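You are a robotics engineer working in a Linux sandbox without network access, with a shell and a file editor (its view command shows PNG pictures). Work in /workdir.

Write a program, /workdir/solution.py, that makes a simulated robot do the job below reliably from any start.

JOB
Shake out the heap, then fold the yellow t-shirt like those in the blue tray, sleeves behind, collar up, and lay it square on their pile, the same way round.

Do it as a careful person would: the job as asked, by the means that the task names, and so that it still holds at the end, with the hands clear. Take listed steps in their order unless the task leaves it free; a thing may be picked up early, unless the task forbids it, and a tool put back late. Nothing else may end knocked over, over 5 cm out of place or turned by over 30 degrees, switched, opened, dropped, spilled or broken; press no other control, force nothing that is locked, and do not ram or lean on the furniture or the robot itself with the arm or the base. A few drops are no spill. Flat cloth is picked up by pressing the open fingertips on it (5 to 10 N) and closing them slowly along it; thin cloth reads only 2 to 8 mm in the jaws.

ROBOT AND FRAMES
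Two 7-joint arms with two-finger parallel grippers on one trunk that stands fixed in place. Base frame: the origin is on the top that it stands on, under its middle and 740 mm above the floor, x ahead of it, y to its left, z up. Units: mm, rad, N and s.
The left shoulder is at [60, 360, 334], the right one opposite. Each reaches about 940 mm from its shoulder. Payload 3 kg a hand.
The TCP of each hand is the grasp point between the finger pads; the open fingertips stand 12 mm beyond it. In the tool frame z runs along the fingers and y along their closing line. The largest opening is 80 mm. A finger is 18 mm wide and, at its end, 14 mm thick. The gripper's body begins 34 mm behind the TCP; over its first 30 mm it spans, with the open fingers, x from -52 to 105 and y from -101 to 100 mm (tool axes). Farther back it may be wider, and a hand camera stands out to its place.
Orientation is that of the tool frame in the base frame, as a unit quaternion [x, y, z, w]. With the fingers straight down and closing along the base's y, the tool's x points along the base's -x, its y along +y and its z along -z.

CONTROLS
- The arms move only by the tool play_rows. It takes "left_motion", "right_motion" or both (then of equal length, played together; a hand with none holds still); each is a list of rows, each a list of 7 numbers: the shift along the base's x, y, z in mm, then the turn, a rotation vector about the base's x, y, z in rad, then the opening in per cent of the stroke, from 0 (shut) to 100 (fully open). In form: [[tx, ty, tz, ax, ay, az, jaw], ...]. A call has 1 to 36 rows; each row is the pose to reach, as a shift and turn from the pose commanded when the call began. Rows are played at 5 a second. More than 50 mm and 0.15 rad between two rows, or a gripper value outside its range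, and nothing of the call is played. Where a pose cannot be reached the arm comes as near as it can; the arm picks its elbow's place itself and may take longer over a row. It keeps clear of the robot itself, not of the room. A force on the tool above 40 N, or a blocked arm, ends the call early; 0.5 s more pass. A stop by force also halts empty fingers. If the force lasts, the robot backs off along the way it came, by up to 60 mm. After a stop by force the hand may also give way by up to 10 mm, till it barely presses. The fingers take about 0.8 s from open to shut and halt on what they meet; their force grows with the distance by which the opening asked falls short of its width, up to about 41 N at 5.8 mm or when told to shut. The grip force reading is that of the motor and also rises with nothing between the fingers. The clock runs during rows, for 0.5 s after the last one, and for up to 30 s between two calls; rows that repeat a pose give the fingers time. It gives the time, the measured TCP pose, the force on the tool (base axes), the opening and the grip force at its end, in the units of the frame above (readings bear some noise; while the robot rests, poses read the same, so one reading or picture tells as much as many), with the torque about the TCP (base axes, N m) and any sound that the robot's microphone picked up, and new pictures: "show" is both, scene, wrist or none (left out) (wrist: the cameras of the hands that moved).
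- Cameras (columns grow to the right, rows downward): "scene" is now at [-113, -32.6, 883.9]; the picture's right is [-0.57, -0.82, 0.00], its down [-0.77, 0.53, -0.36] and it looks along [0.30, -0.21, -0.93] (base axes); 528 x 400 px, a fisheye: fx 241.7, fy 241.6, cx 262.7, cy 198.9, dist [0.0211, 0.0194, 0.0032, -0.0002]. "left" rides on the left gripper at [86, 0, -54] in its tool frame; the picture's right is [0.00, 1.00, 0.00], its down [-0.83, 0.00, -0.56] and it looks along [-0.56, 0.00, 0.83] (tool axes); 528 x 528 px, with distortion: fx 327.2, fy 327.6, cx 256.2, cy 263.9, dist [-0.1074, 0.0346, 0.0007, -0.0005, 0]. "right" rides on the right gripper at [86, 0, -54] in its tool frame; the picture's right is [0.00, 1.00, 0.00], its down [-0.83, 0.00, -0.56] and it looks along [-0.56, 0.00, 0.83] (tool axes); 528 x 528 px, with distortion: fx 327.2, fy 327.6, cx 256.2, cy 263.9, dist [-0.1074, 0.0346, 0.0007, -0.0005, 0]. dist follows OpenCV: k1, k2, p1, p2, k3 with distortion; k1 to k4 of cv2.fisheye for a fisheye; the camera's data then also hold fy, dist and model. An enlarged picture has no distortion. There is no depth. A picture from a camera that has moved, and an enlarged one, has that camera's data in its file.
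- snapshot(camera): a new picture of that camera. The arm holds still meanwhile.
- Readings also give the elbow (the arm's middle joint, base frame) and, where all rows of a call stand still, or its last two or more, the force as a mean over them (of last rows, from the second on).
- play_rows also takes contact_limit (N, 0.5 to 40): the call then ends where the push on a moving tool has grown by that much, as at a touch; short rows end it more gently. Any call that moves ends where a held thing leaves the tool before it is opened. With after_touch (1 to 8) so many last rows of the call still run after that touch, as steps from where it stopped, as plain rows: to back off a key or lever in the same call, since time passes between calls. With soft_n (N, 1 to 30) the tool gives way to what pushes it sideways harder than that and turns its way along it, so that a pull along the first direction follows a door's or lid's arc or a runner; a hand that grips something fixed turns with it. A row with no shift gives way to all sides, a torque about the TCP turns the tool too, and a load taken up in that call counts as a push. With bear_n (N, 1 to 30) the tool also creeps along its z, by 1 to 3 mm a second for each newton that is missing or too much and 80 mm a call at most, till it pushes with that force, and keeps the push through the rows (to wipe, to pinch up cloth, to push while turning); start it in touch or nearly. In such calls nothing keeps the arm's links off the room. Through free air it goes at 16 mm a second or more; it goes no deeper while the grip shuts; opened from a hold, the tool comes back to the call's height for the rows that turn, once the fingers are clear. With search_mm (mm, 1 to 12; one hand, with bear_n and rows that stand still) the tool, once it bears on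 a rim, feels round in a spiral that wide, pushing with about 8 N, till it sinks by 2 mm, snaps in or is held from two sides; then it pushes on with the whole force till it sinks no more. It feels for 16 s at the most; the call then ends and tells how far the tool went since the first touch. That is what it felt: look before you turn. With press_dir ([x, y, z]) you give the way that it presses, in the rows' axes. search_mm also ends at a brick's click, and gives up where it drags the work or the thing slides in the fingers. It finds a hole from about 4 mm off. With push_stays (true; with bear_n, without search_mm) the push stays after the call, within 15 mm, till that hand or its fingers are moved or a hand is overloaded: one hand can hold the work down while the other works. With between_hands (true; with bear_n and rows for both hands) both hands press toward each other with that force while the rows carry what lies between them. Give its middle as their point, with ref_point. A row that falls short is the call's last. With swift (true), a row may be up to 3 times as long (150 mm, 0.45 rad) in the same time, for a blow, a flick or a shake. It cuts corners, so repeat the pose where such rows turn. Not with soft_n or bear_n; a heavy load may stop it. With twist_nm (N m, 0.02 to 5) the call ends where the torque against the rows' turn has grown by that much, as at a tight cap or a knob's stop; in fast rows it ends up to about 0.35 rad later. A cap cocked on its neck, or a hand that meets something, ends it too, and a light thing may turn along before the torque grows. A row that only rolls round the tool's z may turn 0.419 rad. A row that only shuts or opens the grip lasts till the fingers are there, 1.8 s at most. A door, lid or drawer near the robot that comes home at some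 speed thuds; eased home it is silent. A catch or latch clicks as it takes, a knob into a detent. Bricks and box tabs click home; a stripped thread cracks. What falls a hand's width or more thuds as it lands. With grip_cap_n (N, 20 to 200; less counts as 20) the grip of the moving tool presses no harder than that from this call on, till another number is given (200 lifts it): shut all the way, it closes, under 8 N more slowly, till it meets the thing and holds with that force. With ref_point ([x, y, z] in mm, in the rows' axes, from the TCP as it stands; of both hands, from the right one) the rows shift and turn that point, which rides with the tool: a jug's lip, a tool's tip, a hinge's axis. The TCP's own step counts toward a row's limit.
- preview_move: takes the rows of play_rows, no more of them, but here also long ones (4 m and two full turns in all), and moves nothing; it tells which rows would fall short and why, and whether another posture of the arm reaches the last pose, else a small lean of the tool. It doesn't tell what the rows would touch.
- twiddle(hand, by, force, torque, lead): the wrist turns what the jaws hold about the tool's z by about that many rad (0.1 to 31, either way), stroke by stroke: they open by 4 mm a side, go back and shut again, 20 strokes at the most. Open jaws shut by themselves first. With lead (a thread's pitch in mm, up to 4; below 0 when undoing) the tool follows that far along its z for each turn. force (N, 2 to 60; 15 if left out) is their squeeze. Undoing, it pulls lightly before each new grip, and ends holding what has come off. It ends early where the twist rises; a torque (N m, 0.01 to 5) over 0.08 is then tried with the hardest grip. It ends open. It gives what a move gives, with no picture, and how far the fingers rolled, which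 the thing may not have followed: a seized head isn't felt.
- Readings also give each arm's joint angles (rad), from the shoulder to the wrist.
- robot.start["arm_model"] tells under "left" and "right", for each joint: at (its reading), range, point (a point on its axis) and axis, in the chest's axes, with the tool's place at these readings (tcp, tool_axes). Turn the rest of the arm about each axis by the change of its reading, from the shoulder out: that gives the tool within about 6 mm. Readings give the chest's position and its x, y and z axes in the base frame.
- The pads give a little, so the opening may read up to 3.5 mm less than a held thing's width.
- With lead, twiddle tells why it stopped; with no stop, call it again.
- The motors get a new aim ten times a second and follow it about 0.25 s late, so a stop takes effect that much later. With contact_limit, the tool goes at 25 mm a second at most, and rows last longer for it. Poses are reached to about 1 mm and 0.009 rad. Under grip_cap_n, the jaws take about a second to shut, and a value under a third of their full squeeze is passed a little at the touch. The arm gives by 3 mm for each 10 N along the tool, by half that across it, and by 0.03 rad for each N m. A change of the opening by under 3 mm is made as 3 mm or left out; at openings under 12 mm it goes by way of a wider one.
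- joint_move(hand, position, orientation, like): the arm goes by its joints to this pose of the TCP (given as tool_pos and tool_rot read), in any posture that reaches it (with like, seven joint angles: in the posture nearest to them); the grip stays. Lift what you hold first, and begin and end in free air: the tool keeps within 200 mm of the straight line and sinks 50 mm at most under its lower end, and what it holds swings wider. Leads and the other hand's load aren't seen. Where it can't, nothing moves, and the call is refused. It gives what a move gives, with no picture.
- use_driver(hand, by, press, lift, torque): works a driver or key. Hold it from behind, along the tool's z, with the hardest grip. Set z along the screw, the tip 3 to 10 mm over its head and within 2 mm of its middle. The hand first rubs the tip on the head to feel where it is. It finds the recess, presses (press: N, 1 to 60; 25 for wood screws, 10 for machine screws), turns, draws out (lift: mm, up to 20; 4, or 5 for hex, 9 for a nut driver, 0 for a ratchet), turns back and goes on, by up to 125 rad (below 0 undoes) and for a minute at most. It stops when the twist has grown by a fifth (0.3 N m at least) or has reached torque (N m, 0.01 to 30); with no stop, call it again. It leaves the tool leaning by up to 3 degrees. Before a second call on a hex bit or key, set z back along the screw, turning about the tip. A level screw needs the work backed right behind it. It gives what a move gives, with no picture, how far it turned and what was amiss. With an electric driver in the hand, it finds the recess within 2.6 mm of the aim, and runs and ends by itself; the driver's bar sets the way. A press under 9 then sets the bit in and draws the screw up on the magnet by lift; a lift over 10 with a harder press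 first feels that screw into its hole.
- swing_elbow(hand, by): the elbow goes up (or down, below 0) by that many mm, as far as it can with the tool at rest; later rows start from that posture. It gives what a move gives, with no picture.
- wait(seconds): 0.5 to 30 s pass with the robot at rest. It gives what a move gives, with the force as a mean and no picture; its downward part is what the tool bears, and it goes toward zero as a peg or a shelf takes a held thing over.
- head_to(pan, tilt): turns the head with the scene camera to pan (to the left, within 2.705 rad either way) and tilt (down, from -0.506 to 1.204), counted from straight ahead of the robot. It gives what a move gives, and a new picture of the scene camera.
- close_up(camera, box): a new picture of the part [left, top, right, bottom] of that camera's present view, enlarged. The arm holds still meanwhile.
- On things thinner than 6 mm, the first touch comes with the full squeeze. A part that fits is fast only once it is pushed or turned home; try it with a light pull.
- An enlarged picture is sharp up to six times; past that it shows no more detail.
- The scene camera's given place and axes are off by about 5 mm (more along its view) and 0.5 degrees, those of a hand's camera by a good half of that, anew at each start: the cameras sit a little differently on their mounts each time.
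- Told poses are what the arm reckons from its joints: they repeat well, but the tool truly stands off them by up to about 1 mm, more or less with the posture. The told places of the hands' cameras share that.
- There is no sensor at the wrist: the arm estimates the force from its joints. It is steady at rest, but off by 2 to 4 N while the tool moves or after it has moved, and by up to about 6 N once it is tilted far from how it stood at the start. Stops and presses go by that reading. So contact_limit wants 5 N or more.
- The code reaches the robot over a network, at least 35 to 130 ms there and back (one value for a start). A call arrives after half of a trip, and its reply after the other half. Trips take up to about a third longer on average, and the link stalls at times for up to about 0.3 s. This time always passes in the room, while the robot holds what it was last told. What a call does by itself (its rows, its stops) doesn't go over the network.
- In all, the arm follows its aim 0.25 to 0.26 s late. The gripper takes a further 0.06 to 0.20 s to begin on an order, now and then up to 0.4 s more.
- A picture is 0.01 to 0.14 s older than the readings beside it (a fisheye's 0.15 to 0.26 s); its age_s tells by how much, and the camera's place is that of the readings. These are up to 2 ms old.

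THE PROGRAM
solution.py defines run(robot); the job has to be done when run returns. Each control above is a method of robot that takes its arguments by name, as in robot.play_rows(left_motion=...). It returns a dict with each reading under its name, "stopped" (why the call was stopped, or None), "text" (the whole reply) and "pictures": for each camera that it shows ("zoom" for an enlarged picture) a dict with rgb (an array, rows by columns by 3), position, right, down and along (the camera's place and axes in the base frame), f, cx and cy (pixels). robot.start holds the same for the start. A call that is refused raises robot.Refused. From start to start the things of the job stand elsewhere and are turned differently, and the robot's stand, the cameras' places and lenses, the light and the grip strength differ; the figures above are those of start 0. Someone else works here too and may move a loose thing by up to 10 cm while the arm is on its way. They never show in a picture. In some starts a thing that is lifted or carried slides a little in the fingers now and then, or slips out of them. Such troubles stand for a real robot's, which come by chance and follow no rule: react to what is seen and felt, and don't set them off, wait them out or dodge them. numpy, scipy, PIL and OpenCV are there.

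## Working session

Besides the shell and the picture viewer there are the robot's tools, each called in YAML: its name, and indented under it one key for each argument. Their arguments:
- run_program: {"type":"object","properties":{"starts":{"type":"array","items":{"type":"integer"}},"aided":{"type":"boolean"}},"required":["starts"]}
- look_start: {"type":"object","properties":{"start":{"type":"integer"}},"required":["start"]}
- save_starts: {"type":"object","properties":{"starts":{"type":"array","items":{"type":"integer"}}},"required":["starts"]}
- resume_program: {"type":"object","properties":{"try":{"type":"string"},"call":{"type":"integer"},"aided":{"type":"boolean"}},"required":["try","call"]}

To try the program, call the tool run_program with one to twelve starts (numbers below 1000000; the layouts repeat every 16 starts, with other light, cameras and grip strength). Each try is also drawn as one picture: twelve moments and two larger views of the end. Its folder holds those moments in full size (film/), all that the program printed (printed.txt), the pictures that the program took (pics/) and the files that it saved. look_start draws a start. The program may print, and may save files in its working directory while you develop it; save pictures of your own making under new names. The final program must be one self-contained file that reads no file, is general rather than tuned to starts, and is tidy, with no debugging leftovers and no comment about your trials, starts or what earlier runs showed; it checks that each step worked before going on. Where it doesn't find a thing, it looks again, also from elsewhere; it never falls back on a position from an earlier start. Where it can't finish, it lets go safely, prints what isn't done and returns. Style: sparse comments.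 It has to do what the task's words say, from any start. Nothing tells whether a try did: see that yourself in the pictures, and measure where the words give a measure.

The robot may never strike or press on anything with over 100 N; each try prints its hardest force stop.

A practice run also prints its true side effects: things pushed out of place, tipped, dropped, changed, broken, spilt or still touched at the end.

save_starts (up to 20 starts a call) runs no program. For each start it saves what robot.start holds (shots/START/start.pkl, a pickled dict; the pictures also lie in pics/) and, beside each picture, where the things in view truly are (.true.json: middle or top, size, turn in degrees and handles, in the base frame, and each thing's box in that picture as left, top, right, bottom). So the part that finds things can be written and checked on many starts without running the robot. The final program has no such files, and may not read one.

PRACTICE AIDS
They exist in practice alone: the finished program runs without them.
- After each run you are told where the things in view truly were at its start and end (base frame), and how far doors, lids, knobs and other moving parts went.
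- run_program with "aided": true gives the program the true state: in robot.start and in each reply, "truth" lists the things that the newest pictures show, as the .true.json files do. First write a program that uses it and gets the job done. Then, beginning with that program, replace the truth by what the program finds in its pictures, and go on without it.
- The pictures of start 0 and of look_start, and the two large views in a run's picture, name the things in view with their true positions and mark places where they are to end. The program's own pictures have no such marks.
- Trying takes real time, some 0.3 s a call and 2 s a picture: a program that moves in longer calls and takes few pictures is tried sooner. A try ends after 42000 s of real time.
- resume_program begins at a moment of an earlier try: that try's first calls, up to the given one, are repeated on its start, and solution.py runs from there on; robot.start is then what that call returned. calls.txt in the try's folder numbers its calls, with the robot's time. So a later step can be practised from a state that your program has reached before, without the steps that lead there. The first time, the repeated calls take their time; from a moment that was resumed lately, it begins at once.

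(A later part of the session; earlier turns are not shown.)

```bash
cd /workdir; cat src/a_see.py
```

```text
"""Shake out the yellow t-shirt, fold it and lay it on the pile in the blue tray."""
import re
from contextlib import suppress
from itertools import permutations, product

import cv2
import numpy as np
from scipy.ndimage import binary_fill_holes, gaussian_filter1d, maximum_filter1d
from scipy.spatial import cKDTree
from scipy.spatial.transform import Rotation

HANDS = ("left", "right")
OTHER = {"left": "right", "right": "left"}
SIDE = {"left": 1.0, "right": -1.0}
SHOULDER = {"left": np.array([60.0, 360.0]), "right": np.array([60.0, -360.0])}
POST = np.array([30.0, 0.0])
UP = np.array([0.0, 0.0, 1.0])

# Half of the flat shirt's outline: across from the middle, and along from the collar's top.
HALF_SHIRT = np.array([(0, -6), (40, -5), (52, 0), (62, -10), (136, -41), (197, -69), (250, -105),
                       (202, -188), (161, -180), (161, -426), (0, -426)], float)
SHIRT_LENGTH = 426.0
RIM = 12.0
SEAM = 90.0  # the top is trusted only up to this far short of the tray's middle


class Setback(Exception):
    """A step did not work; the job is taken up again from what is seen."""


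def vec(*parts):
    return np.hstack(parts).astype(float)


def unit(v):
    return v / (np.linalg.norm(v, axis=-1, keepdims=True) + 1e-9)


def heading(v):
    return np.degrees(np.arctan2(v[..., 1], v[..., 0]))


def direction(degrees):
    a = np.radians(degrees)
    return np.stack([np.cos(a), np.sin(a)], -1)


def left_of(v):
    return np.stack([-v[..., 1], v[..., 0]], -1)


def wrap(degrees):
    return (degrees + 180) % 360 - 180


def resample(polygon, step):
    """Evenly spaced points of a closed outline, anticlockwise, with their outward normals."""
    if np.sum(left_of(polygon) * np.roll(polygon, -1, 0)) < 0:
        polygon = polygon[::-1]
    closed = np.vstack([polygon, polygon[:1]])
    run = np.r_[0, np.cumsum(np.linalg.norm(np.diff(closed, axis=0), axis=1))]
    at = np.linspace(0, run[-1], max(8, int(run[-1] / step)), endpoint=False)
    points = np.stack([np.interp(at, run, closed[:, k]) for k in (0, 1)], 1)
    smooth = gaussian_filter1d(points, 5 / step, axis=0, mode="wrap")
    return points, -left_of(unit(np.roll(smooth, -1, 0) - np.roll(smooth, 1, 0)))


class Frame:
    """A place on the table with a collar direction; arrays give many frames at once."""

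    def __init__(self, origin, angle):
        self.origin, self.angle = np.asarray(origin, float), angle
        self.along = direction(angle)
        self.across = -left_of(self.along)

    def __getitem__(self, index):
        return Frame(self.origin[index], self.angle[index])

    def world(self, u, v):
        return self.origin + u * self.across + v * self.along

    def local(self, points):
        offset = points - self.origin
        return np.stack([np.sum(offset * self.across, -1), np.sum(offset * self.along, -1)], -1)

    def gap(self, points, size):
        """How far points lie outside a rectangle of that size round the origin; inside, below zero."""
        beyond = np.abs(self.local(points)) - np.divide(size, 2)
        return np.linalg.norm(np.maximum(beyond, 0), axis=-1) + np.minimum(beyond.max(-1), 0)

    def towards(self, other, share):
        return Frame(self.origin + share * (other.origin - self.origin), self.angle + share * wrap(other.angle - self.angle))

    def carried(self, frame, to):
        """Where a frame ends that rides along as this one moves to another."""
        return Frame(to.world(*self.local(frame.origin)), frame.angle + to.angle - self.angle)


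def project(picture, points):
    """Pixels of base-frame points; those that the camera cannot see come out negative."""
    axes = np.array([picture["right"], picture["down"], picture["along"]], float)
    x, y, z = np.moveaxis((points - np.asarray(picture["position"], float)) @ axes.T, -1, 0)
    k = picture.get("dist")
    if picture.get("model") == "fisheye":
        r = np.hypot(x, y) + 1e-9
        t = np.arctan2(r, z)
        scale = t * (1 + t**2 * (k[0] + t**2 * (k[1] + t**2 * (k[2] + t**2 * k[3])))) / r
        u, v, seen = x * scale, y * scale, t < 1.15
    else:
        u, v = x / np.maximum(z, 1.0), y / np.maximum(z, 1.0)
        r2 = np.minimum(u * u + v * v, 3.0)
        seen = (z > 1) & (r2 < 2.2)
        if k is not None and len(k):
            radial = 1 + r2 * (k[0] + r2 * (k[1] + r2 * k[4]))
            u, v = (u * radial + 2 * k[2] * u * v + k[3] * (r2 + 2 * u * u),
                    v * radial + k[2] * (r2 + 2 * v * v) + 2 * k[3] * u * v)
    pixels = np.stack([u * picture["f"] + picture["cx"], v * picture.get("fy", picture["f"]) + picture["cy"]], -1)
    pixels[~seen] = -1e4
    return pixels


class View:
    """A picture redrawn to scale on a plane, with the colours that matter picked out."""

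    def __init__(self, picture, origin, axes, low, high, res):
        self.picture, self.origin, self.axes = picture, np.asarray(origin, float), np.asarray(axes, float)
        self.low, self.res = np.asarray(low, float), res
        grid = np.stack(np.meshgrid(*(np.arange(a, b, res) for a, b in zip(low, high))), -1)
        pixels = project(picture, self.origin + grid @ self.axes).astype(np.float32)
        rows, columns = picture["rgb"].shape[:2]
        self.seen = np.all((pixels >= 0) & (pixels <= [columns - 1, picture.get("last_row", rows - 1)]), -1)
        smooth = cv2.GaussianBlur(np.asarray(picture["rgb"], np.float32), (0, 0), 0.8)
        self.rgb = cv2.remap(smooth, pixels[..., 0], pixels[..., 1], cv2.INTER_LINEAR) + 4
        r, g, b = np.moveaxis(self.rgb, -1, 0)
        self.yellow = self.seen & (b < 0.585 * g) & (r > 0.93 * g) & (r < 1.6 * g) & (g > 22)
        self.blue = self.seen & (b > 1.35 * r) & (g > 1.3 * r)
        self.red = self.seen & (r > 1.9 * g) & (r > 45)
        self.navy = self.seen & (b > 1.17 * g) & (g < 1.3 * r) & (b > 1.0 * r)

    @classmethod
    def level(cls, picture, centre, half, z=3.0, res=2.0):
        return cls(picture, z * UP, np.eye(3)[:2], np.subtract(centre, half), np.add(centre, half), res)

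    @classmethod
    def upright(cls, picture, foot, sideways, half, bottom, top, res=2.0):
        return cls(picture, vec(foot[:2], 0), [vec(sideways, 0), UP], (-half, bottom), (half, top), res)

    def points(self, mask):
        return self.low + self.res * np.argwhere(mask)[:, ::-1]

    def grid(self):
        return self.points(np.ones_like(self.seen)).reshape(*self.seen.shape, 2)

    def blobs(self, mask, least, bridge=6.0):
        """Connected parts of a mask with at least that area, holes filled, largest first."""
        size = 2 * int(round(bridge / self.res / 2)) + 1
        mask = cv2.morphologyEx(mask.astype(np.uint8), cv2.MORPH_OPEN, np.ones((2, 2), np.uint8))
        mask = cv2.morphologyEx(mask, cv2.MORPH_CLOSE, cv2.getStructuringElement(cv2.MORPH_ELLIPSE, (size, size)))
        _, labels, stats, _ = cv2.connectedComponentsWithStats(mask)
        areas = stats[1:, cv2.CC_STAT_AREA] * self.res**2
        return [Blob(self, binary_fill_holes(labels == k + 1)) for k in np.argsort(-areas) if areas[k] >= least]

    def cloths(self, least=5000, within=True):
        near = cv2.dilate(self.yellow.astype(np.uint8), np.ones((int(50 / self.res),) * 2, np.uint8)) > 0
        return self.blobs((self.yellow | (self.red | self.navy) & near) & within, least)


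class Blob:
    def __init__(self, view, mask):
        self.view, self.mask = view, mask
        self.points = view.points(mask)
        self.centre = self.points.mean(0)
        self.area = len(self.points) * view.res**2
        contour = max(cv2.findContours(mask.astype(np.uint8), cv2.RETR_EXTERNAL, cv2.CHAIN_APPROX_NONE)[0], key=len)
        self.outline, self.normals = resample(view.low + view.res * contour[:, 0].astype(float), 3.0)
        rim = cv2.dilate(mask.astype(np.uint8), np.ones((5, 5), np.uint8)) > 0
        self.whole = view.seen[rim].all() and not (rim[[0, -1]].any() or rim[:, [0, -1]].any())
        self.motif = view.points(mask & (view.red | view.navy))
        self.shows_motif = len(self.motif) * view.res**2 > 150

    def holds(self, points):
        column, row = np.moveaxis(np.round((points - self.view.low) / self.view.res).astype(int), -1, 0)
        rows, columns = self.mask.shape
        return self.mask[row.clip(0, rows - 1), column.clip(0, columns - 1)]

    def porthole(self):
        """The middle of the pale spot in the motif, or of all the motif where there is none."""
        _, g, b = np.moveaxis(self.view.rgb, -1, 0)
        near = cv2.dilate((self.mask & self.view.navy).astype(np.uint8), np.ones((int(30 / self.view.res),) * 2, np.uint8))
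        pale = self.view.blobs((near > 0) & (self.depth() > 15) & (b > 0.72 * g) & (g > np.median(g[self.mask])), 40)
        return pale[0].centre if pale else self.motif.mean(0)

    def motif_heading(self):
        """Which way the motif points: along its length, to the end with the pale spot."""
        middle = self.motif.mean(0)
        axis = np.linalg.eigh(np.cov(self.motif.T))[1][:, 1]
        return heading(axis * np.sign(axis @ (self.porthole() - middle) + 1e-9))

    def depth(self):
        return cv2.distanceTransform(self.mask.astype(np.uint8), cv2.DIST_L2, 5) * self.view.res

    def lifted(self, points, z):
        """Where points of the view lie if they are truly at that height."""
        eye = np.asarray(self.view.picture["position"], float)
        return eye[:2] + (points - eye[:2]) * (eye[2] - z) / (eye[2] - self.view.origin[2])

    def spot_near(self, point, inset):
        """The spot nearest to a point that lies that far inside."""
        depth = self.depth()
        spots = self.view.points(depth >= min(inset, depth.max()))
        return spots[np.argmin(np.linalg.norm(spots - point, axis=1))]

    def edge_from(self, spot, outward):
        line = spot + np.arange(0.0, 300)[:, None] * outward
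        return line[np.argmin(self.holds(line))]

    def box(self, collar=None):
        return rectangle(self.outline, collar)


def rectangle(points, collar=None):
    """Frame and size (across, along) of the tightest rectangle, headed most nearly that way."""
    centre, size, angle = cv2.minAreaRect(points.astype(np.float32))
    if collar is None:
        collar = angle if size[0] > size[1] else angle + 90
    turns = int(round(wrap(collar - angle) / 90))
    return Frame(centre, angle + 90 * turns), np.array(size if turns % 2 else size[::-1])


def straight_edges(blob):
    """Pairs of corners with a fairly straight border between them, as (unlikeness to the hem, corner, corner)."""
    outline, n = blob.outline, len(blob.outline)
    bend = wrap(heading(np.roll(outline, -10, 0) - outline) - heading(outline - np.roll(outline, 10, 0)))
    corners = np.flatnonzero((bend > 42) & (bend == maximum_filter1d(bend, 15, mode="wrap")))
    edges = []
    for a, b in permutations(corners, 2):
        chord = outline[b] - outline[a]
        length, inward = np.linalg.norm(chord), left_of(unit(chord))
        off = (outline[a] - outline[np.arange(a, b + n * (b < a)) % n]) @ inward
        if 200 < length < 390 and off.max() < 45 and off.min() > -75:
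            sides = [unit(outline[(k + 40 * way) % n] - outline[(k + 5 * way) % n]) @ inward for k, way in ((a, -1), (b, 1))]
            skew = np.degrees(np.arccos(np.clip(sides, -1, 1)))
            cost = ((length - 308) / 30)**2 + (off.max() / 14)**2 + (off.min() / 30)**2
            cost += np.sum(np.minimum((skew / 22)**2, 2) + np.maximum(70 - bend[[a, b]], 0) / 12)
            edges.append((cost, outline[a], outline[b]))
    return sorted(edges, key=lambda edge: edge[0])


SHIRT, SHIRT_NORMALS = resample(np.vstack([HALF_SHIRT, HALF_SHIRT[-2:0:-1] * [-1, 1]]), 9.0)
# How much it matters for the folding that the cloth reaches each point of the outline.
SHIRT_WEIGHTS = np.select([np.abs(SHIRT[:, 0]) < 100, np.abs(SHIRT[:, 0]) > 166, SHIRT[:, 1] > -200, SHIRT[:, 1] < -385],
                          [np.where(SHIRT[:, 1] > -200, 1.0, 0.7), 0.0, 0.45, 0.4], 0.8)
YOKE = (np.abs(SHIRT[:, 0]) < 165) & (SHIRT[:, 1] > -80)


class ShirtFit:
    """The flat shirt's outline, slid from the best of some guessed frames onto the borders of a blob."""

    def __init__(self, blob, guesses, weights=0.25 + SHIRT_WEIGHTS, sigmas=(24, 18, 14, 12, 10, 9, 8, 8)):
        self.blob = blob
        outline, tree = blob.outline, cKDTree(blob.outline)
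        origin, angle = np.array([g.origin for g in guesses]), np.array([g.angle for g in guesses])
        for sigma in sigmas:
            frames = Frame(origin[:, None], angle[:, None])
            points = frames.world(SHIRT[:, :1], SHIRT[:, 1:])
            facing = frames.world(SHIRT_NORMALS[:, :1], SHIRT_NORMALS[:, 1:]) - frames.origin
            distance, nearest = tree.query(points)
            normal = blob.normals[nearest]
            close = np.exp(-0.5 * (distance / sigma)**2) * (np.sum(facing * normal, -1) > 0.6)
            lever = np.sum(left_of(points - frames.origin) * normal, -1) / 200
            rows = np.concatenate([normal, lever[..., None]], -1)
            miss = np.sum((outline[nearest] - points) * normal, -1)
            system = np.einsum("sp,spi,spj->sij", close * weights, rows, rows) + 0.3 * np.eye(3)
            step = np.linalg.solve(system, np.einsum("sp,spi->si", close * weights * miss, rows)[..., None])[..., 0]
            origin, angle = origin + step[:, :2], angle + np.degrees(step[:, 2] / 200)
        best = np.argmax(close @ weights)
        self.frame = Frame(origin[best], angle[best])
        self.outline = self.frame.local(outline)
        self.match, self.yoke_match = close[best] @ weights / weights.sum(), close[best, YOKE].mean()
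        self.shortfalls = distance[best] * ~blob.holds(points[best]) * SHIRT_WEIGHTS
        self.sleeves = min(np.max(side * self.outline[:, 0]) for side in (1, -1))

    @classmethod
    def whole(cls, blob, edges):
        box, _ = blob.box()
        middles = [Frame(box.origin, box.angle + turn) for turn in range(0, 360, 90)]
        hems = [Frame((a + b) / 2, heading(b - a) + 90) for _, a, b in edges[:3]]
        return cls(blob, [Frame(f.world(0, SHIRT_LENGTH * (0.5 if f in middles else 1)), f.angle) for f in middles + hems])

    @classmethod
    def yoke(cls, blob):
        """The fit of collar and shoulders alone, tried all round the blob."""
        angles = heading(np.roll(blob.outline, -35, 0) - np.roll(blob.outline, 35, 0)) - 90
        guesses = [Frame(point + 6 * direction(angle), angle) for point, angle in zip(blob.outline[::5], angles[::5])]
        return cls(blob, guesses, np.where(YOKE, 1.0, 0.3) * (SHIRT[:, 1] > -230), (16, 12, 10, 8, 7, 6, 5, 5))

    def edge_near(self, u, v):
        return self.blob.outline[np.argmin(np.linalg.norm(self.outline - [u, v], axis=1))]


class Table:
    """The free part of the top: inside its edges, clear of the tray and of the robot's own feet."""

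    def __init__(self, view, tray):
        self.tray, self.edges = tray, []
        towards = tray.across * np.sign(tray.across @ (tray.origin - POST))
        grid = view.grid()
        logs = np.log(cv2.GaussianBlur(view.rgb, (0, 0), 0.8))
        tone = np.dstack([logs[..., 0] - logs[..., 1], logs[..., 2] - logs[..., 1], 0.35 * logs[..., 1]])
        things = cv2.dilate((view.yellow | view.blue | ~view.seen).astype(np.uint8), np.ones((9, 9), np.uint8)) > 0
        sample = ~things & (np.abs(grid[..., 0] - 290) < 140) & (np.abs(grid[..., 1]) < 170)
        wood = ~things & (np.linalg.norm(tone[..., :2] - np.median(tone[sample][:, :2], 0), axis=-1) < 0.1)
        wood &= (grid[..., 0] > 140) & ((grid - tray.origin) @ towards < -SEAM)
        layers = np.dstack([tone, wood]).astype(np.float32)
        for contrast in (0.05, 0.035, 0.025):
            for angle in () if self.edges else (tray.angle, tray.angle + 180):
                self.find_edge(view, layers, angle, contrast)
        if self.edges:
            towards = left_of(self.edges[0][0]) * np.sign(left_of(self.edges[0][0]) @ towards)
        self.edges.append((towards, towards @ tray.origin - SEAM))

    def find_edge(self, view, layers, angle, contrast):
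        """Add the nearest long, sharp, straight border of the wood that faces about that way."""
        offsets, run = np.arange(330.0, 850, 4), np.arange(-800.0, 800, 8)
        angles = angle + np.arange(-7, 7.1, 1)
        counts, shares = [], []
        for outward in direction(angles):
            where = (offsets[:, None, None] * outward + run[:, None] * left_of(outward) - view.low) / view.res
            band = cv2.remap(layers, *np.moveaxis(where.astype(np.float32), -1, 0), cv2.INTER_LINEAR)
            inner, outer = np.roll(band, 2, 0), np.roll(band, -2, 0)
            wood = np.roll(band[..., 3], 4, 0) > 0.9
            sharp = wood & (np.linalg.norm((inner - outer)[..., :3], axis=-1) > contrast)
            counts.append(sharp.sum(1))
            shares.append(sharp.sum(1) / (wood.sum(1) + 8))
        score = np.array(counts) * (np.array(shares) > 0.55)
        score[:, :4] = score[:, -2:] = 0
        found = np.flatnonzero(score.max(0) >= 22)
        if len(found):
            near = score[:, found[0]:found[0] + 10]
            turn, offset = np.unravel_index(np.argmax(near), near.shape)
            self.edges.append((direction(angles[turn]), offsets[found[0] + offset]))

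    def inside(self, points):
        return np.min([offset - points @ outward for outward, offset in self.edges], 0)

    @staticmethod
    def from_robot(points):
        gaps = [np.linalg.norm(points - foot, axis=-1) - 105 for foot in SHOULDER.values()]
        return np.min(gaps + [np.linalg.norm(points - POST, axis=-1) - 65, points[..., 0] - 40], 0)

    def room(self, points):
        """How far points lie inside the free part."""
        return np.min([self.inside(points), self.from_robot(points), self.from_pile(points) - 20], 0)

    def roomiest(self, hand):
        spots = np.mgrid[280:560:20, -240:241:20].reshape(2, -1).T.astype(float)
        near = np.abs(np.linalg.norm(spots - SHOULDER[hand], axis=1) - 500)
        return spots[np.argmax(np.minimum(self.room(spots), 220) - 0.3 * near - 0.2 * np.abs(spots[:, 1]))]

    def from_pile(self, points):
        return np.maximum(self.tray.gap(points, (200, 240)), 0)


def find_piles(view):
    """Yellow cloth with a blue rim round it, the best rimmed first."""
    near_blue = cv2.dilate(view.blue.astype(np.uint8), np.ones((int(44 / view.res),) * 2, np.uint8))
    rim = Blob(view, near_blue > 0) if near_blue.any() else None
    piles = []
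    for part in view.blobs(view.blue, 1200, bridge=44):
        centre, size, angle = cv2.minAreaRect(part.points.astype(np.float32))
        inside = np.all(np.abs(Frame(centre, angle + 90).local(view.grid())) < np.array(size) / 2 + 20, -1)
        piles += [(rim.holds(cloth.outline).mean(), cloth) for cloth in view.cloths(12000, inside)[:1]]
    return [cloth for rimmed, cloth in sorted(piles, key=lambda p: -p[0] * p[1].area) if rimmed > 0.25]


def find_tray(pile, collar):
    """Frame and size of the tray under a pile."""
    view = View.level(pile.view.picture, pile.centre, (240, 240), RIM, 1.0)
    parts = view.blobs(view.blue, 300)
    frame, size = rectangle(np.vstack([part.outline for part in parts]), collar) if parts else (None, 0)
    if np.any(size < pile.box(collar)[1] - 10):
        raise Setback("the tray's rim was not made out")
    return frame, size


def collar_frame(blob):
    """Frame and size of a folded shirt that lies face up: its motif is at the end away from the collar."""
    frame, size = blob.box()
    if blob.shows_motif and frame.local(blob.motif)[:, 1].mean() > 0:
        frame = Frame(frame.origin, frame.angle + 180)
    return frame, size
```

```bash
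cd /workdir; cat src/b_move.py
```

```text
FAST, BRISK, EASY, SLOW = 115.0, 70.0, 45.0, 14.0  # mm a row
FINGERS_DOWN = Rotation.from_quat([0, 1, 0, 0])
TIP, FINGER = 12.0, 14.0
UPPER_ARM, FOREARM = 327.0, 393.0
# Balls (x, y, z, radius) that fill the hand and wrist, in the tool frame.
HAND_BALLS = np.array([(0, 0, -10, 28), (0, 68, -70, 38), (0, -68, -70, 38), (0, 0, -70, 42),
                       (80, 0, -70, 35), (0, 0, -150, 50), (0, 0, -220, 54)], float)


def at(place=None, turn=None, jaw=None, rows=1):
    """A waypoint: TCP place, (yaw, pitch, roll) from fingers down, opening in mm. What is left out stays."""
    blank = [np.nan] * 3
    return vec(blank if place is None else place, blank if turn is None else turn, np.nan if jaw is None else jaw, rows)


def rotation(turn):
    return Rotation.from_euler("ZYX", turn, degrees=True) * FINGERS_DOWN


def drop_to_tips(turn, opening):
    """How far the lowest corner of the fingertips lies below the TCP."""
    corners = [(x, y * (opening / 2 + FINGER), TIP) for x in (-9, 9) for y in (-1, 1)]
    return -rotation(turn).apply(corners)[:, 2].min()


def tilted(turn, towards, degrees):
    """That turn, rolled so that the fingers point that much towards a side."""
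    return vec(turn[:2], degrees * np.sign(left_of(direction(turn[0])) @ towards))


def balls(poses):
    return poses[:, None, :3] + np.einsum("nij,bj->nbi", rotation(poses[:, 3:6]).as_matrix(), HAND_BALLS[:, :3])


def radius(hand, place):
    return np.linalg.norm(place[..., :2] - SHOULDER[hand], axis=-1)


def azimuth(hand, place):
    return heading(place[..., :2] - SHOULDER[hand])


def easy_yaw(hand, place):
    """The yaw that leaves the last joint in the middle of its range."""
    return azimuth(hand, place) - 45 * SIDE[hand]


def wrist_strain(hand, place, lean):
    """How far the wrist is out of easy range or too straight, or the elbow behind its base, at an outward lean."""
    a = np.radians(lean)
    out = radius(hand, place) - 207 * np.sin(a) - 88 * np.cos(a)
    up = place[2] + 207 * np.cos(a) - 88 * np.sin(a) - 333
    span = np.hypot(out, up)
    bend = np.arccos(np.clip((UPPER_ARM**2 + span**2 - FOREARM**2) / (2 * UPPER_ARM * span), -1, 1))
    elbow_out, elbow_up = (UPPER_ARM * f(np.arctan2(up, out) + bend) for f in (np.cos, np.sin))
    wrist = np.degrees(np.arctan2(up - elbow_up, out - elbow_out)) + 78 - lean
    return (np.maximum(span - 680, 0) + np.maximum(250 - span, 0) + np.maximum(-40 - elbow_out, 0)
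            + 0.5 * np.maximum(14 - wrist, 0))


def leaning(hand, place, yaw, level=False, apart=np.inf):
    """The turn with that yaw, leant no more than reach needs, and away from a hand that far ahead of it.

    Level keeps both fingertips at one height and the camera off the table.
    """
    leans = np.arange(-30.0, 46, 2)
    lean = np.radians(leans[np.argmin(wrist_strain(hand, place, leans) + 0.05 * np.abs(leans))])
    ahead, aside = np.sin(lean) * direction(azimuth(hand, place) - yaw)
    roll = np.degrees(np.arcsin(aside))
    pitch = min(-np.degrees(np.arctan2(ahead, np.cos(lean))), max((apart - 205) / 5, -14))
    return vec(yaw, max(pitch, -16), np.clip(roll, -5, 5)) if level else vec(yaw, pitch, roll)


def hover(hand, place, z):
    """The point at that height over a place, or as near to it as the arm gets with ease."""
    outward = unit(place[:2] - SHOULDER[hand])
    return vec(place[:2] + outward * max(340 - radius(hand, place), 0), z)


def reach_cost(hand, place):
    r = radius(hand, place)
    arm, post = unit(place - SHOULDER[hand]), POST - SHOULDER[hand]
    past_post = np.linalg.norm(post - np.clip(arm @ post, 0, r)[..., None] * arm, axis=-1)
    return (0.04 * np.maximum(430 - r, 0)**2 + 0.3 * np.maximum(335 - r, 0)**2 + 3 * np.maximum(285 - r, 0)**2
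            + 2 * np.maximum(175 - np.linalg.norm(place - POST, axis=-1), 0)**2 + 2 * np.maximum(150 - past_post, 0)**2
            + 3 * np.maximum(r - 745, 0)**2)


def pair_cost(left, right):
    """Grows as two hands get out of easy reach or into the way of each other's arm."""
    apart = np.linalg.norm(left - right, axis=-1)
    lean = unit(left - right) * np.clip(0.6 * (205 - apart), 0, 40)[..., None]
    cost = reach_cost("left", left + lean) + reach_cost("right", right - lean)
    for hand, own, other in (("left", left, right), ("right", right, left)):
        arm = unit(own - SHOULDER[hand])
        aside = -SIDE[hand] * np.sum((other - own) * left_of(arm), -1)
        clear = np.where(np.sum((other - own) * arm, -1) > 0, apart, aside)
        cost = cost + np.maximum(np.minimum(0.95 * apart, 220) - clear, 0)**2
    return cost


def back_to_back(places):
    """Yaws that point the cameras away from each other, the jaws closing across the line between the hands."""
    yaw = wrap(heading(places["left"][:2] - places["right"][:2]) - 90)
    return {"left": yaw - 90, "right": yaw + 90}


def joined(*parts):
    return {hand: [waypoint for part in parts for waypoint in part[hand]] for hand in parts[0]}


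class Pinch:
    """At edge points, the inner finger rests on the cloth while the outer one, tilted down to the table, sweeps the edge in."""

    def __init__(self, table, edges, outward, yaws, width=36, over=3, tilt=4, thickness=4):
        self.again = lambda k: Pinch(table, edges, outward, yaws, width + 6 * k, over - 7 * k, tilt / (1 + k), thickness)
        self.approach, self.sweep, self.grips = {}, {}, {}
        self.apart = np.linalg.norm(edges["left"] - edges["right"]) if len(edges) == 2 else np.inf
        across = outward * np.cos(np.radians(tilt))
        clear = max(thickness - (width + FINGER) * np.sin(np.radians(tilt)), 0) + 2
        for hand, edge in edges.items():
            turn = tilted(leaning(hand, vec(edge, TIP), yaws[hand], True, self.apart), -outward, tilt)
            tip = rotation(turn).apply([0, 0, TIP])[:2]
            grip = self.grips[hand] = edge + min(over, table.inside(edge) - FINGER) * outward - width * across
            start, end = (vec(grip + gap / 2 * across - tip, drop_to_tips(turn, gap) + clear) for gap in (width, 1.5 * thickness))
            self.approach[hand] = [at(hover(hand, start, 110), turn, width), at(start + 25 * UP), at(start, rows=2)]
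            self.sweep[hand] = [at(rows=3), at(end, jaw=1.5 * thickness, rows=5)]

    def then(self, *paths):
        return joined(self.approach, self.sweep, *paths)


class ForceStop(Setback):
    """The robot ended a move early."""


class Arms:
    def __init__(self, robot):
        self.robot, self.state = robot, robot.start
        self.aim = {}
        for hand in HANDS:
            self.reset(hand)

    def reset(self, hand):
        turn = (self.turn(hand) * FINGERS_DOWN.inv()).as_euler("ZYX", degrees=True)
        self.aim[hand] = vec(self.place(hand), turn, min(self.gap(hand), 80))

    def place(self, hand):
        return np.array(self.state[hand + "_tool_pos"], float)

    def turn(self, hand):
        return Rotation.from_quat(self.state[hand + "_tool_rot"])

    def gap(self, hand):
        return self.state[hand + "_finger_gap"]

    def holds(self, hand):
        return self.aim[hand][6] == 0 and self.gap(hand) > 0.6

    def call(self, name, **arguments):
        try:
            reply = getattr(self.robot, name)(**arguments)
        except self.robot.Refused as refusal:
            raise Setback(f"{name} was refused: {refusal}") from refusal
        if "left_tool_pos" in reply:
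            self.state = reply
        return reply

    def picture(self, camera):
        picture = self.call("snapshot", camera=camera)["pictures"][camera]
        return dict(picture, last_row=350) if camera in HANDS else picture

    def enlarged(self, scene, point, half):
        """A close-up of the scene camera around a point."""
        middle = project(scene, point[None])[0]
        reach = np.clip(half * scene["f"] / np.linalg.norm(point - scene["position"]), 30, 190)
        rows, columns = scene["rgb"].shape[:2]
        middle = np.clip(middle, reach, [columns - reach, rows - reach])
        box = [int(b) for b in (*(middle - reach), *(middle + reach))]
        return self.call("close_up", camera="scene", box=box)["pictures"]["zoom"]

    def plan(self, paths, step):
        """One pose a row for each hand, the hands passing their waypoints together."""
        poses = {hand: self.aim[hand][None] for hand in paths}
        for k in range(max(map(len, paths.values()))):
            lines, rows = {}, 1
            for hand, path in paths.items():
                start, waypoint = poses[hand][-1], path[k] if k < len(path) else at()
                line = np.linspace(start, np.where(np.isnan(waypoint[:7]), start, waypoint[:7]), 121)
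                r = radius(hand, line)
                least = np.minimum(min(r[0], r[-1]), np.interp(line[:, 2], (150, 400), (345, 440)))
                line[:, :2] += unit(line[:, :2] - SHOULDER[hand]) * np.maximum(least - r, 0)[:, None]
                change = 120 * np.diff(line, axis=0)
                rows = max(rows, waypoint[7], np.linalg.norm(change[:, :3], axis=1).max() / step,
                           np.linalg.norm(change[0, 3:6]) / (6.8 * max(1, step / EASY)))
                lines[hand] = line
            picks = np.linspace(0, 120, int(np.ceil(rows - 1e-6)) + 1)[1:]
            for hand, line in lines.items():
                poses[hand] = np.vstack([poses[hand], np.array([np.interp(picks, range(121), c) for c in line.T]).T])
        return {hand: p[1:] for hand, p in poses.items()}

    def rows(self, poses):
        return {hand + "_motion": np.c_[p[:, :3] - self.place(hand),
                                        (rotation(p[:, 3:6]) * self.turn(hand).inv()).as_rotvec(),
                                        np.clip(p[:, 6] / 0.8, 0, 100)].tolist() for hand, p in poses.items()}

    def hand_gap(self, poses):
        left, right = (balls(poses.get(hand, self.aim[hand][None])) for hand in HANDS)
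        sizes = HAND_BALLS[:, 3]
        return np.min(np.linalg.norm(left[:, :, None] - right[:, None], axis=-1) - sizes[:, None] - sizes)

    def can_reach(self, paths):
        poses = self.plan({hand: [vec(waypoint[:7], 1) for waypoint in path] for hand, path in paths.items()}, 140.0)
        rows = {name: r[:36] for name, r in self.rows(poses).items()}
        try:
            return "every row is in reach" in self.call("preview_move", **rows)["text"]
        except Setback:
            return False

    def pick(self, choices):
        """The first of some (paths, ...) that the arms can follow, if any."""
        choice = next((choice for choice in choices if self.can_reach(choice[0])), None)
        note("pick", [c is choice for c in choices].index(True) if choice else "NONE", "of", len(choices))  #DEV
        return choice

    def untwist(self, hand):
        """Over many moves the upper arm drifts round; turn it back with the tool at rest."""
        joints, place = self.state[hand + "_joint angles"], self.place(hand)
        if abs(joints[2]) > 0.3:
            base, wrist = SIDE[hand] * np.radians([-azimuth(hand, place), self.aim[hand][3] - azimuth(hand, place)])
            with suppress(Setback):
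                self.call("joint_move", hand=hand, position=place.tolist(), orientation=self.turn(hand).as_quat().tolist(),
                          like=[float(q) for q in (base, 0, 0, joints[3], 0, joints[5], wrist)])

    def move(self, paths, step=FAST, **options):
        poses = self.plan(paths, step)
        if self.hand_gap(poses) < min(5, self.hand_gap({}) - 1):
            return self.move_in_turn(paths, step)
        if step > EASY:
            options["swift"] = True
        shortfalls = 0
        while len(next(iter(poses.values()))):
            turned = np.max([np.abs(p[:, 3:6] - self.aim[hand][3:6]).sum(1) for hand, p in poses.items()], 0)
            count = min(36, int(np.argmax(np.r_[turned, 999] > 170)))
            played = self.play({hand: p[:count] for hand, p in poses.items()}, options)
            poses = {hand: p[played:] for hand, p in poses.items()}
            if played < count:
                shortfalls += 1
                if shortfalls > 6:
                    raise Setback("the way was out of reach")
                poses = self.plan({hand: [vec(pose, 1) for pose in p] for hand, p in poses.items()}, step)

    def move_in_turn(self, paths, step):
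        clear = [hand for hand in paths if self.hand_gap(self.plan({hand: paths[hand]}, step)) > 5]
        if len(paths) < 2 or not clear or any(map(self.holds, HANDS)):
            raise Setback("the hands would meet")
        for hand in (clear[0], OTHER[clear[0]]):
            self.move({hand: paths[hand]}, step)

    def play(self, poses, options):
        """Play rows and tell how many were played; one that falls a little short is the last."""
        reply = self.call("play_rows", **self.rows(poses), **options)
        poses = {hand: np.vstack([self.aim[hand], p]) for hand, p in poses.items()}
        miss = np.max([np.linalg.norm(p[:, :3] - self.place(hand), axis=1)
                       + 100 * (rotation(p[:, 3:6]) * self.turn(hand).inv()).magnitude() for hand, p in poses.items()], 0)
        last = len(miss) - 1
        if reply["stopped"]:
            last -= np.argmin(miss[::-1])
        elif short := re.search(r"out of reach.*?row (\d+)", reply["text"]):
            last = min(int(short[1]), last)
        for hand, p in poses.items():
            self.aim[hand] = vec(self.place(hand), p[last, 3:]) if reply["stopped"] or miss[last] > 15 else p[last]
        if reply["stopped"]:
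            raise ForceStop(reply["stopped"])
        if miss[last] > (22 if last == len(miss) - 1 else 32):
            raise Setback("a pose was out of reach")
        return last
```

```bash
cd /workdir; sed -n 1,360p src/c_job.py
```

```text
HANG = {hand: np.array([555.0, 70 * SIDE[hand], 740.0]) for hand in HANDS}
HOLD = np.array([540.0, 0.0, 505.0])
OPEN_AREA = 100000.0
MOTIF_AT = -160.0
PARCEL_GRIP = 45.0
P = dict(taut=12, in_sleeve=3, in_hem=0, cin=20, kv=12)  #DEV


def choose_place(table, outline, held, pairs, ways):
    """The best places to lay the shirt down: frames headed the way that the hands drag it, and their left.

    Points are (towards the left hand, along the drag). The outline has to be on the free top; held
    lists places of the hands that lay it, pairs those of later grips, for which the hands may swap.
    """
    grids = np.meshgrid(np.arange(100.0, 720, 20), np.arange(-340.0, 341, 20), np.arange(-80.0, 81, 10), ways)
    x, y, angle, way = (g.ravel() for g in grids)
    origin, ahead = np.c_[x, y], direction(angle)
    leftward, forward = left_of(ahead), ahead * way[:, None]

    def world(point):
        return origin + point[0] * leftward + point[1] * forward

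    cost = 0.003 * np.sum((world((0, -200)) - [420, 0])**2, 1) + 0.05 * angle**2
    for *point, weight in outline:
        cost += weight * np.maximum(25 - table.room(world(point)), 0)**2
    for left, right in held:
        cost += pair_cost(world(left), world(right))
    keep = np.argsort(cost)[:3000]
    origin, leftward, forward, cost = origin[keep], leftward[keep], forward[keep], cost[keep]
    for steps in pairs:
        places = [(world(a), world(b)) for a, b in steps]
        cost += np.minimum(sum(pair_cost(a, b) for a, b in places), sum(pair_cost(b, a) for a, b in places))
        cost += sum(0.5 * np.maximum(115 - table.from_pile(p), 0)**2 for p in places[0])
    places = []
    for _ in range(6):
        best = np.argmin(cost)
        note("place", origin[best], int(heading(forward[best])), "cost", int(cost[best])) if not places else 0  #DEV
        places.append((Frame(origin[best], heading(forward[best])), leftward[best]))
        cost[np.linalg.norm(np.c_[origin - origin[best], 150 * (forward - forward[best])], axis=1) < 50] = np.inf
    return places


def share_out(a, b):
    """Which hand takes which of two points."""
    return dict(zip(HANDS, (a, b) if pair_cost(a, b) <= pair_cost(b, a) else (b, a)))


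def crossing(rays):
    """The point nearest to several (start, direction) rays."""
    sums = [np.eye(3) - np.outer(along, along) for _, along in rays]
    return np.linalg.solve(sum(sums), sum(m @ start for m, (start, _) in zip(sums, rays)))


def ray_to(picture, point):
    start = np.asarray(picture["position"], float)
    return start, unit(point - start)


class Job:
    def __init__(self, robot):
        self.arms = Arms(robot)
        self.scene = self.table = self.pile = self.pile_size = self.pile_hand = None
        self.pile_top = 36.0
        self.shirt_at = self.frame = self.porthole = None
        self.stage, self.lays, self.relays, self.misses, self.stackings = "loose", [], 0, 0, 0

    # Looking

    def waiting(self, hand):
        return at((520, 400 * SIDE[hand], 380), (-30 * SIDE[hand], 0, 0))

    def look_down(self, centre, height, hands=HANDS, back=60.0):
        """A picture from a hand camera above a place, about that far nearer to the arm's foot."""
        choices = []
        for hand, facing, behind in product(hands, (1, -1), np.arange(-200.0, 360, 20)):
            yaw = azimuth(hand, centre) - 90 * (1 - facing) * SIDE[hand]
            turn = vec(yaw, min(22 - np.degrees(np.arctan2(behind, height)), 35), 0)
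            place = vec(centre - behind * direction(yaw), height) - rotation(turn).apply([86, 0, -54])
            strain = wrist_strain(hand, place, -facing * turn[1]) + max(330 - radius(hand, place), 0) - 3 * facing
            strain += 0.1 * abs(facing * behind - back) + 0.02 * abs(radius(hand, centre) - 480)
            choices.append((strain, hand, place, turn))
        _, hand, place, turn = min(choices, key=lambda c: c[0])
        self.arms.move({hand: [at(place, turn)], OTHER[hand]: [self.waiting(OTHER[hand])]})
        for each in HANDS:
            self.arms.untwist(each)
        return self.arms.picture(hand)

    def overview(self, attempt=0):
        """A picture of the whole top; later attempts take it with the head and the arms elsewhere."""
        aside = (400, 400, 140)[attempt % 3]
        self.arms.move({h: [at((520, aside * SIDE[h], 380), (-30 * SIDE[h], 0, 0))] for h in HANDS})
        self.scene = self.arms.call("head_to", pan=(0.0, 0.6, -0.6, 0.3)[attempt % 4], tilt=0.95)["pictures"]["scene"]
        return self.scene

    def survey(self):
        for attempt in range(6):
            piles = find_piles(View.level(self.overview(attempt), (450, 0), (650, 1000), z=24, res=4))
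            if piles and self.measure_pile(piles[0].centre):
                if attempt:
                    self.overview()
                self.table = Table(View.level(self.scene, (450, 0), (650, 950), z=0, res=4), self.pile)
                note("edges", [(int(heading(n)), int(o)) for n, o in self.table.edges]); keep("scene", self.scene)  #DEV
                self.shirt_at = self.spot_shirt(self.scene)
                return
        raise Setback("the tray with the pile was not found")

    def pile_in(self, picture, centre):
        keep("pile", picture)  #DEV
        piles = find_piles(View.level(picture, centre, (320, 320), self.pile_top - 12, 1.5))
        return piles[0] if piles else None

    def see_pile(self, centre):
        """What lies in the tray, seen whole from above it; None where it is not there."""
        for _ in range(3):
            pile = self.pile_in(self.look_down(centre, 430, [self.pile_hand], 0), centre)
            if pile is None or pile.whole and pile.shows_motif and np.linalg.norm(pile.centre - centre) < 45:
                return pile
            centre = pile.centre
        return None

    def motif_height(self, pile):
        """The height of the motif on a pile just seen, from a second view a step aside."""
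        arms, hand = self.arms, self.pile_hand
        aside = left_of(direction(arms.aim[hand][3]))
        arms.move({hand: [at(arms.place(hand) - vec(150 * aside * np.sign(aside[1] * arms.place(hand)[1]), 0)), at()]}, BRISK)
        other = self.pile_in(arms.picture(hand), pile.centre)
        if other is None or not other.shows_motif:
            return None
        return crossing([ray_to(p.view.picture, vec(p.porthole(), p.view.origin[2])) for p in (pile, other)])[2]

    def measure_pile(self, centre):
        self.pile_hand = min(HANDS, key=lambda h: radius(h, centre))
        pile = self.see_pile(centre)
        height = pile and self.motif_height(pile)
        note("top", height)  #DEV
        if height is None or not 10 < height < 150:
            return False
        self.pile_top = height
        self.note_pile(self.pile_in(pile.view.picture, pile.centre) or pile)
        return True

    def note_pile(self, blob):
        """The pile's frame, centred across on the motif of its top shirt."""
        frame, self.pile_size = collar_frame(blob)
        aside = frame.local(blob.lifted(blob.porthole(), self.pile_top))[0]
        self.pile = Frame(frame.world(np.clip(0.7 * aside, -8, 8), 0), frame.angle)
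        if self.table:
            self.table.tray = self.pile
        note("pile", self.pile.origin.round(), round(wrap(self.pile.angle)), self.pile_size.round(), round(aside), truth_pile(self.pile))  #DEV

    def follow_pile(self):
        blob = self.see_pile(self.pile.origin)
        if blob is None:
            self.survey()
        else:
            self.note_pile(blob)

    def loose_cloths(self, view):
        off_pile = self.table.from_pile(view.grid()) > 14
        return [b for b in view.cloths(6000, off_pile) if self.table.room(b.centre) > -130]

    def spot_shirt(self, scene):
        cloths = self.loose_cloths(View.level(scene, (450, 0), (650, 950), z=30, res=4))
        return cloths[0].centre if cloths else None

    def see_shirt(self, height=620.0, z=3.0):
        """The whole shirt as a hand camera sees it from above."""
        followed = False
        for attempt in range(6):
            if self.shirt_at is None:
                self.shirt_at = self.spot_shirt(self.overview(attempt))
            if self.shirt_at is None:
                continue
            view = View.level(self.look_down(self.shirt_at, height), self.shirt_at, (400, 400), z)
            if not followed and np.sum(np.abs(self.table.from_pile(view.points(view.blue)) - 110) < 45) > 120:
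                note("TRAY MOVED?")  #DEV
                self.follow_pile()
                followed = True
            cloths = self.loose_cloths(view)
            self.shirt_at = (cloths[0].outline.min(0) + cloths[0].outline.max(0)) / 2 if cloths else None
            if cloths and (cloths[0].whole or attempt > 1):
                keep("shirt", view.picture)  #DEV
                return cloths[0]
            height = max(height, 620.0)
        raise Setback("the shirt was not found")

    def snagged(self, hand):
        """Whether the hand's camera shows cloth on its open fingers."""
        x, y, z = self.arms.turn(hand).as_matrix().T
        view = View(self.arms.call("snapshot", camera=hand)["pictures"][hand], self.arms.place(hand) + 9 * x, [y, z], (-70, -22), (70, 8), 1.0)
        across, along = np.moveaxis(view.grid(), -1, 0)
        finger = np.abs(np.abs(across) - self.arms.gap(hand) / 2 - 5 - 0.55 * np.maximum(-along, 0)) < 3
        note("snag", hand, round(view.yellow[finger].mean(), 2)); keep("snag", view.picture)  #DEV
        return view.yellow[finger].mean() > 0.12

    # Gripping

    def pinch(self, edges, outward, yaws, width=36, over=3, tilt=4, thickness=4):
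        """Take the cloth at these edge points; a hand that comes up empty tries again farther in."""
        grips, empty = {}, dict(edges)
        for attempt in range(3):
            idle = {h: [self.waiting(h)] for h in HANDS if h not in edges}
            grips.update(self.press_and_shut(empty, outward, yaws, width + 6 * attempt, over - 7 * attempt,
                                             tilt / (1 + attempt), thickness, idle))
            empty = {h: e for h, e in edges.items() if not self.arms.holds(h)}
            note("gaps", [self.arms.gap(h) for h in edges])  #DEV
            if not empty:
                return grips
            note("MISSED", list(empty))  #DEV
            self.arms.move({h: [at(self.arms.place(h) + 25 * UP)] for h in empty}, EASY)
        raise Setback("the cloth could not be pinched")

    def press_and_shut(self, edges, outward, yaws, width, over, tilt, thickness, idle):
        """The inner finger rests on the cloth while the outer one, tilted down to the table, sweeps the edge in."""
        arms = self.arms
        approach, sweep, grips = dict(idle), {}, {}
        apart = np.linalg.norm(edges["left"] - edges["right"]) if len(edges) == 2 else np.inf
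        for hand, edge in edges.items():
            out = outward[hand]
            turn = tilted(leaning(hand, vec(edge, TIP), yaws[hand], True, apart), -out, tilt)
            tip = rotation(turn).apply([0, 0, TIP])[:2]
            across = out * np.cos(np.radians(tilt))
            grips[hand] = edge + min(over, self.table.room(edge) - FINGER) * out - width * across
            clear = max(thickness - (width + FINGER) * np.sin(np.radians(tilt)), 0) + 2
            start, end = (vec(grips[hand] + gap / 2 * across - tip, drop_to_tips(turn, gap) + clear) for gap in (width, 1.5 * thickness))
            approach[hand] = [at(hover(hand, start, 110), turn, width), at(start + 25 * UP), at(start, rows=2)]
            sweep[hand] = [at(rows=3), at(end, jaw=1.5 * thickness, rows=5)]
        arms.move(approach)
        with suppress(ForceStop):
            arms.move(sweep, EASY, bear_n=6, press_dir=[0, 0, -1])
        for _ in range(3):
            with suppress(ForceStop):
                arms.move({h: [at(arms.place(h) + 2 * UP, jaw=0), at(arms.place(h) + 7 * UP, rows=2)] for h in edges}, EASY)
                break
        return grips

    def check_grip(self, *hands):
        for hand in hands:
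            if not self.arms.holds(hand):
                raise Setback(f"the {hand} hand has no cloth")

    def release(self, hands, opening, sweep=(0.0, 0.0)):
        paths = {}
        for hand in hands:
            place = self.arms.aim[hand][:3] + vec(sweep, 0)
            paths[hand] = [at(jaw=opening), at(place, rows=3)][:1 + np.any(sweep)] + [at(place + 25 * UP), at(hover(hand, place, place[2] + 70))]
        self.arms.move(paths, EASY)

    def free_fingers(self):
        """Work off any cloth that stayed hooked on a finger."""
        arms = self.arms
        for attempt in range(4):
            hooked = [h for h in HANDS if self.snagged(h)]
            if not hooked:
                return
            note("SNAGGED", hooked)  #DEV
            aside = 45 * direction(100.0 * attempt)
            arms.move({h: [at(vec(arms.place(h)[:2], 45), jaw=8), at(jaw=76, rows=3), at(vec(arms.place(h)[:2] + aside, 150), jaw=20),
                           at(vec(arms.place(h)[:2] - aside, 110)), at(vec(arms.place(h)[:2], 170), jaw=44), at()] for h in hooked}, BRISK)

    def free_yaws(self, hand, place, yaws):
        """Those yaws, each in its usable turn and the best first, that keep the hand off the robot's feet."""
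        middle = easy_yaw(hand, place)
        yaws = middle + wrap(np.asarray(yaws, float) - middle)
        body = balls(np.array([vec(place, 0, yaw, 0, 0) for yaw in yaws]))[:, :5, :2]
        gaps = np.minimum(radius(hand, body) - 190, np.linalg.norm(body - POST, axis=-1) - 125).min(1)
        off = np.abs(yaws - middle)
        cost = 0.2 * off + 4 * np.maximum(off - 135, 0) + 2 * np.maximum(-gaps, 0)
        return yaws[np.argsort(cost)], np.sort(cost)

    # Shaking out

    def take_up(self, blob, attempt):
        """Take the heap by its top, or a flatter tangle by a corner, and hang it up."""
        arms = self.arms
        if blob.area < 36000 and attempt == 0:
            hand = min(HANDS, key=lambda h: abs(radius(h, blob.centre) - 480))
            place = vec(blob.centre, 62)
            yaws, _ = self.free_yaws(hand, blob.centre, easy_yaw(hand, place) + np.arange(0, 360, 30))
            turns = [leaning(hand, place, yaw) for yaw in yaws[:4]]
            _, turn = arms.pick([({hand: [at(place + 90 * UP, turn), at(place)]}, turn) for turn in turns])
            arms.move({hand: [at(place + 90 * UP, turn, 48), at()], OTHER[hand]: [self.waiting(OTHER[hand])]})
            arms.move({hand: [at(place), at(jaw=0)]}, EASY)
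            self.check_grip(hand)
        else:
            costs = np.array([reach_cost(h, blob.outline) for h in HANDS])
            far = np.linalg.norm(blob.outline - blob.centre, axis=1) - np.sqrt(costs.min(0))
            far -= 3 * np.maximum(30 - self.table.room(blob.outline), 0) + np.maximum(115 - self.table.from_pile(blob.outline), 0)
            corner = blob.outline[np.argmax(far)]
            hand = min(HANDS, key=lambda h: abs(radius(h, corner) - 480))
            outward = unit(corner - blob.centre)
            yaw = self.free_yaws(hand, corner, heading(outward) + np.array([90, -90]))[0][0]
            self.pinch({hand: corner}, {hand: outward}, {hand: yaw}, 40, 0, 4, 9)
        return hand

    def take_off_pile(self):
        """Pinch up the shirt that lies badly on the pile."""
        arms, hand, spot = self.arms, self.pile_hand, self.pile.origin
        place = vec(spot, self.pile_top + 70)
        turn = leaning(hand, place, self.free_yaws(hand, spot, self.pile.angle + np.arange(0, 360, 90))[0][0], level=True)
        arms.move({hand: [at(place + 90 * UP, turn, 50), at(place)]}, EASY)
        with suppress(ForceStop):
            arms.move({hand: [at(place - 62 * UP)]}, SLOW, contact_limit=5)
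        with suppress(ForceStop):
            arms.move({hand: [at(rows=3), at(jaw=8, rows=6)]}, EASY, bear_n=6, press_dir=[0, 0, -1])
        arms.move({hand: [at(arms.place(hand) + 2 * UP, jaw=0), at(arms.place(hand) + 10 * UP, rows=2)]}, EASY)
        self.check_grip(hand)
        return hand

    def hang_up(self, holder, first=()):
        catcher = OTHER[holder]
        side = SIDE[catcher]
        ready = at(HANG[holder] + [115, 245 * side, -400], (-115 * side, -80, 0), 80)
        self.arms.move({holder: [*first, at(HANG[holder], (45 * side, -40, 0)), at()],
                        catcher: [*[self.waiting(catcher) for _ in first], ready]}, 90.0)
        self.check_grip(holder)

    def sight_tip(self, catcher, near):
        """A ray to the cloth just above the lowest tip of the hanging shirt."""
        picture = self.arms.picture(catcher)
        sideways = left_of(unit(near[:2] - np.asarray(picture["position"])[:2]))
        view = View.upright(picture, near, sideways, 200, 120, 620)
        cloths = [b for b in view.cloths(1500) if abs(b.centre[0]) < 130]
        if not cloths:
            raise Setback("the hanging shirt was not seen")
        points = cloths[0].points
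        tip = points[np.argmin(points[:, 1])]
        band = points[(np.abs(points[:, 1] - tip[1] - 24) < 5) & (np.abs(points[:, 0] - tip[0]) < 45)]
        spot = view.origin + vec(band[:, 0].mean() if len(band) else tip[0], tip[1] + 24) @ view.axes
        return ray_to(picture, spot), spot

    def catch_tip(self, holder):
        """The free hand takes the lowest tip of the hanging shirt; gives the distance between the grips."""
        arms, catcher = self.arms, OTHER[holder]
        side, hang = SIDE[catcher], HANG[holder]
        for attempt in range(3):
            if attempt:
                arms.move({catcher: [at(arms.place(catcher) + [0, 150 * side, 0], jaw=80)]})
                self.hang_up(holder)
            first, spot = self.sight_tip(catcher, hang)
            arms.move({catcher: [at((spot[0], hang[1] + 165 * side, spot[2] + 15), (-90 * side, -90, 0))]})
            second, spot = self.sight_tip(catcher, vec(spot[0], hang[1]))
            tip = crossing([first, second])
            tip[:2] = hang[:2] + np.clip(tip[:2] - hang[:2], -90, 90)
            note("tip", tip.round()); peek(self, "hang")  #DEV
            turn = (-90 * side, -102, 0)
            arms.move({catcher: [at(tip + [0, 80 * side, 0], turn), at(tip - [0, 4 * side, 0], rows=3), at(jaw=0)]}, EASY)
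            self.check_grip(holder)
            if arms.holds(catcher):
                return np.linalg.norm(arms.place(holder) - arms.place(catcher))
        raise Setback("the lowest tip was not caught")

    def hand_over(self, holder, length):
        catcher = OTHER[holder]
        self.arms.move({catcher: [at((575, 0.4 * length * SIDE[catcher], 520), (-70 * SIDE[catcher], -55, 0))],
                        holder: [at((575, 0.4 * length * SIDE[holder], 470), (-70 * SIDE[holder], -40, 0))]}, 90.0)
        self.check_grip(catcher)
        self.arms.move({holder: [at(jaw=80)]})
```

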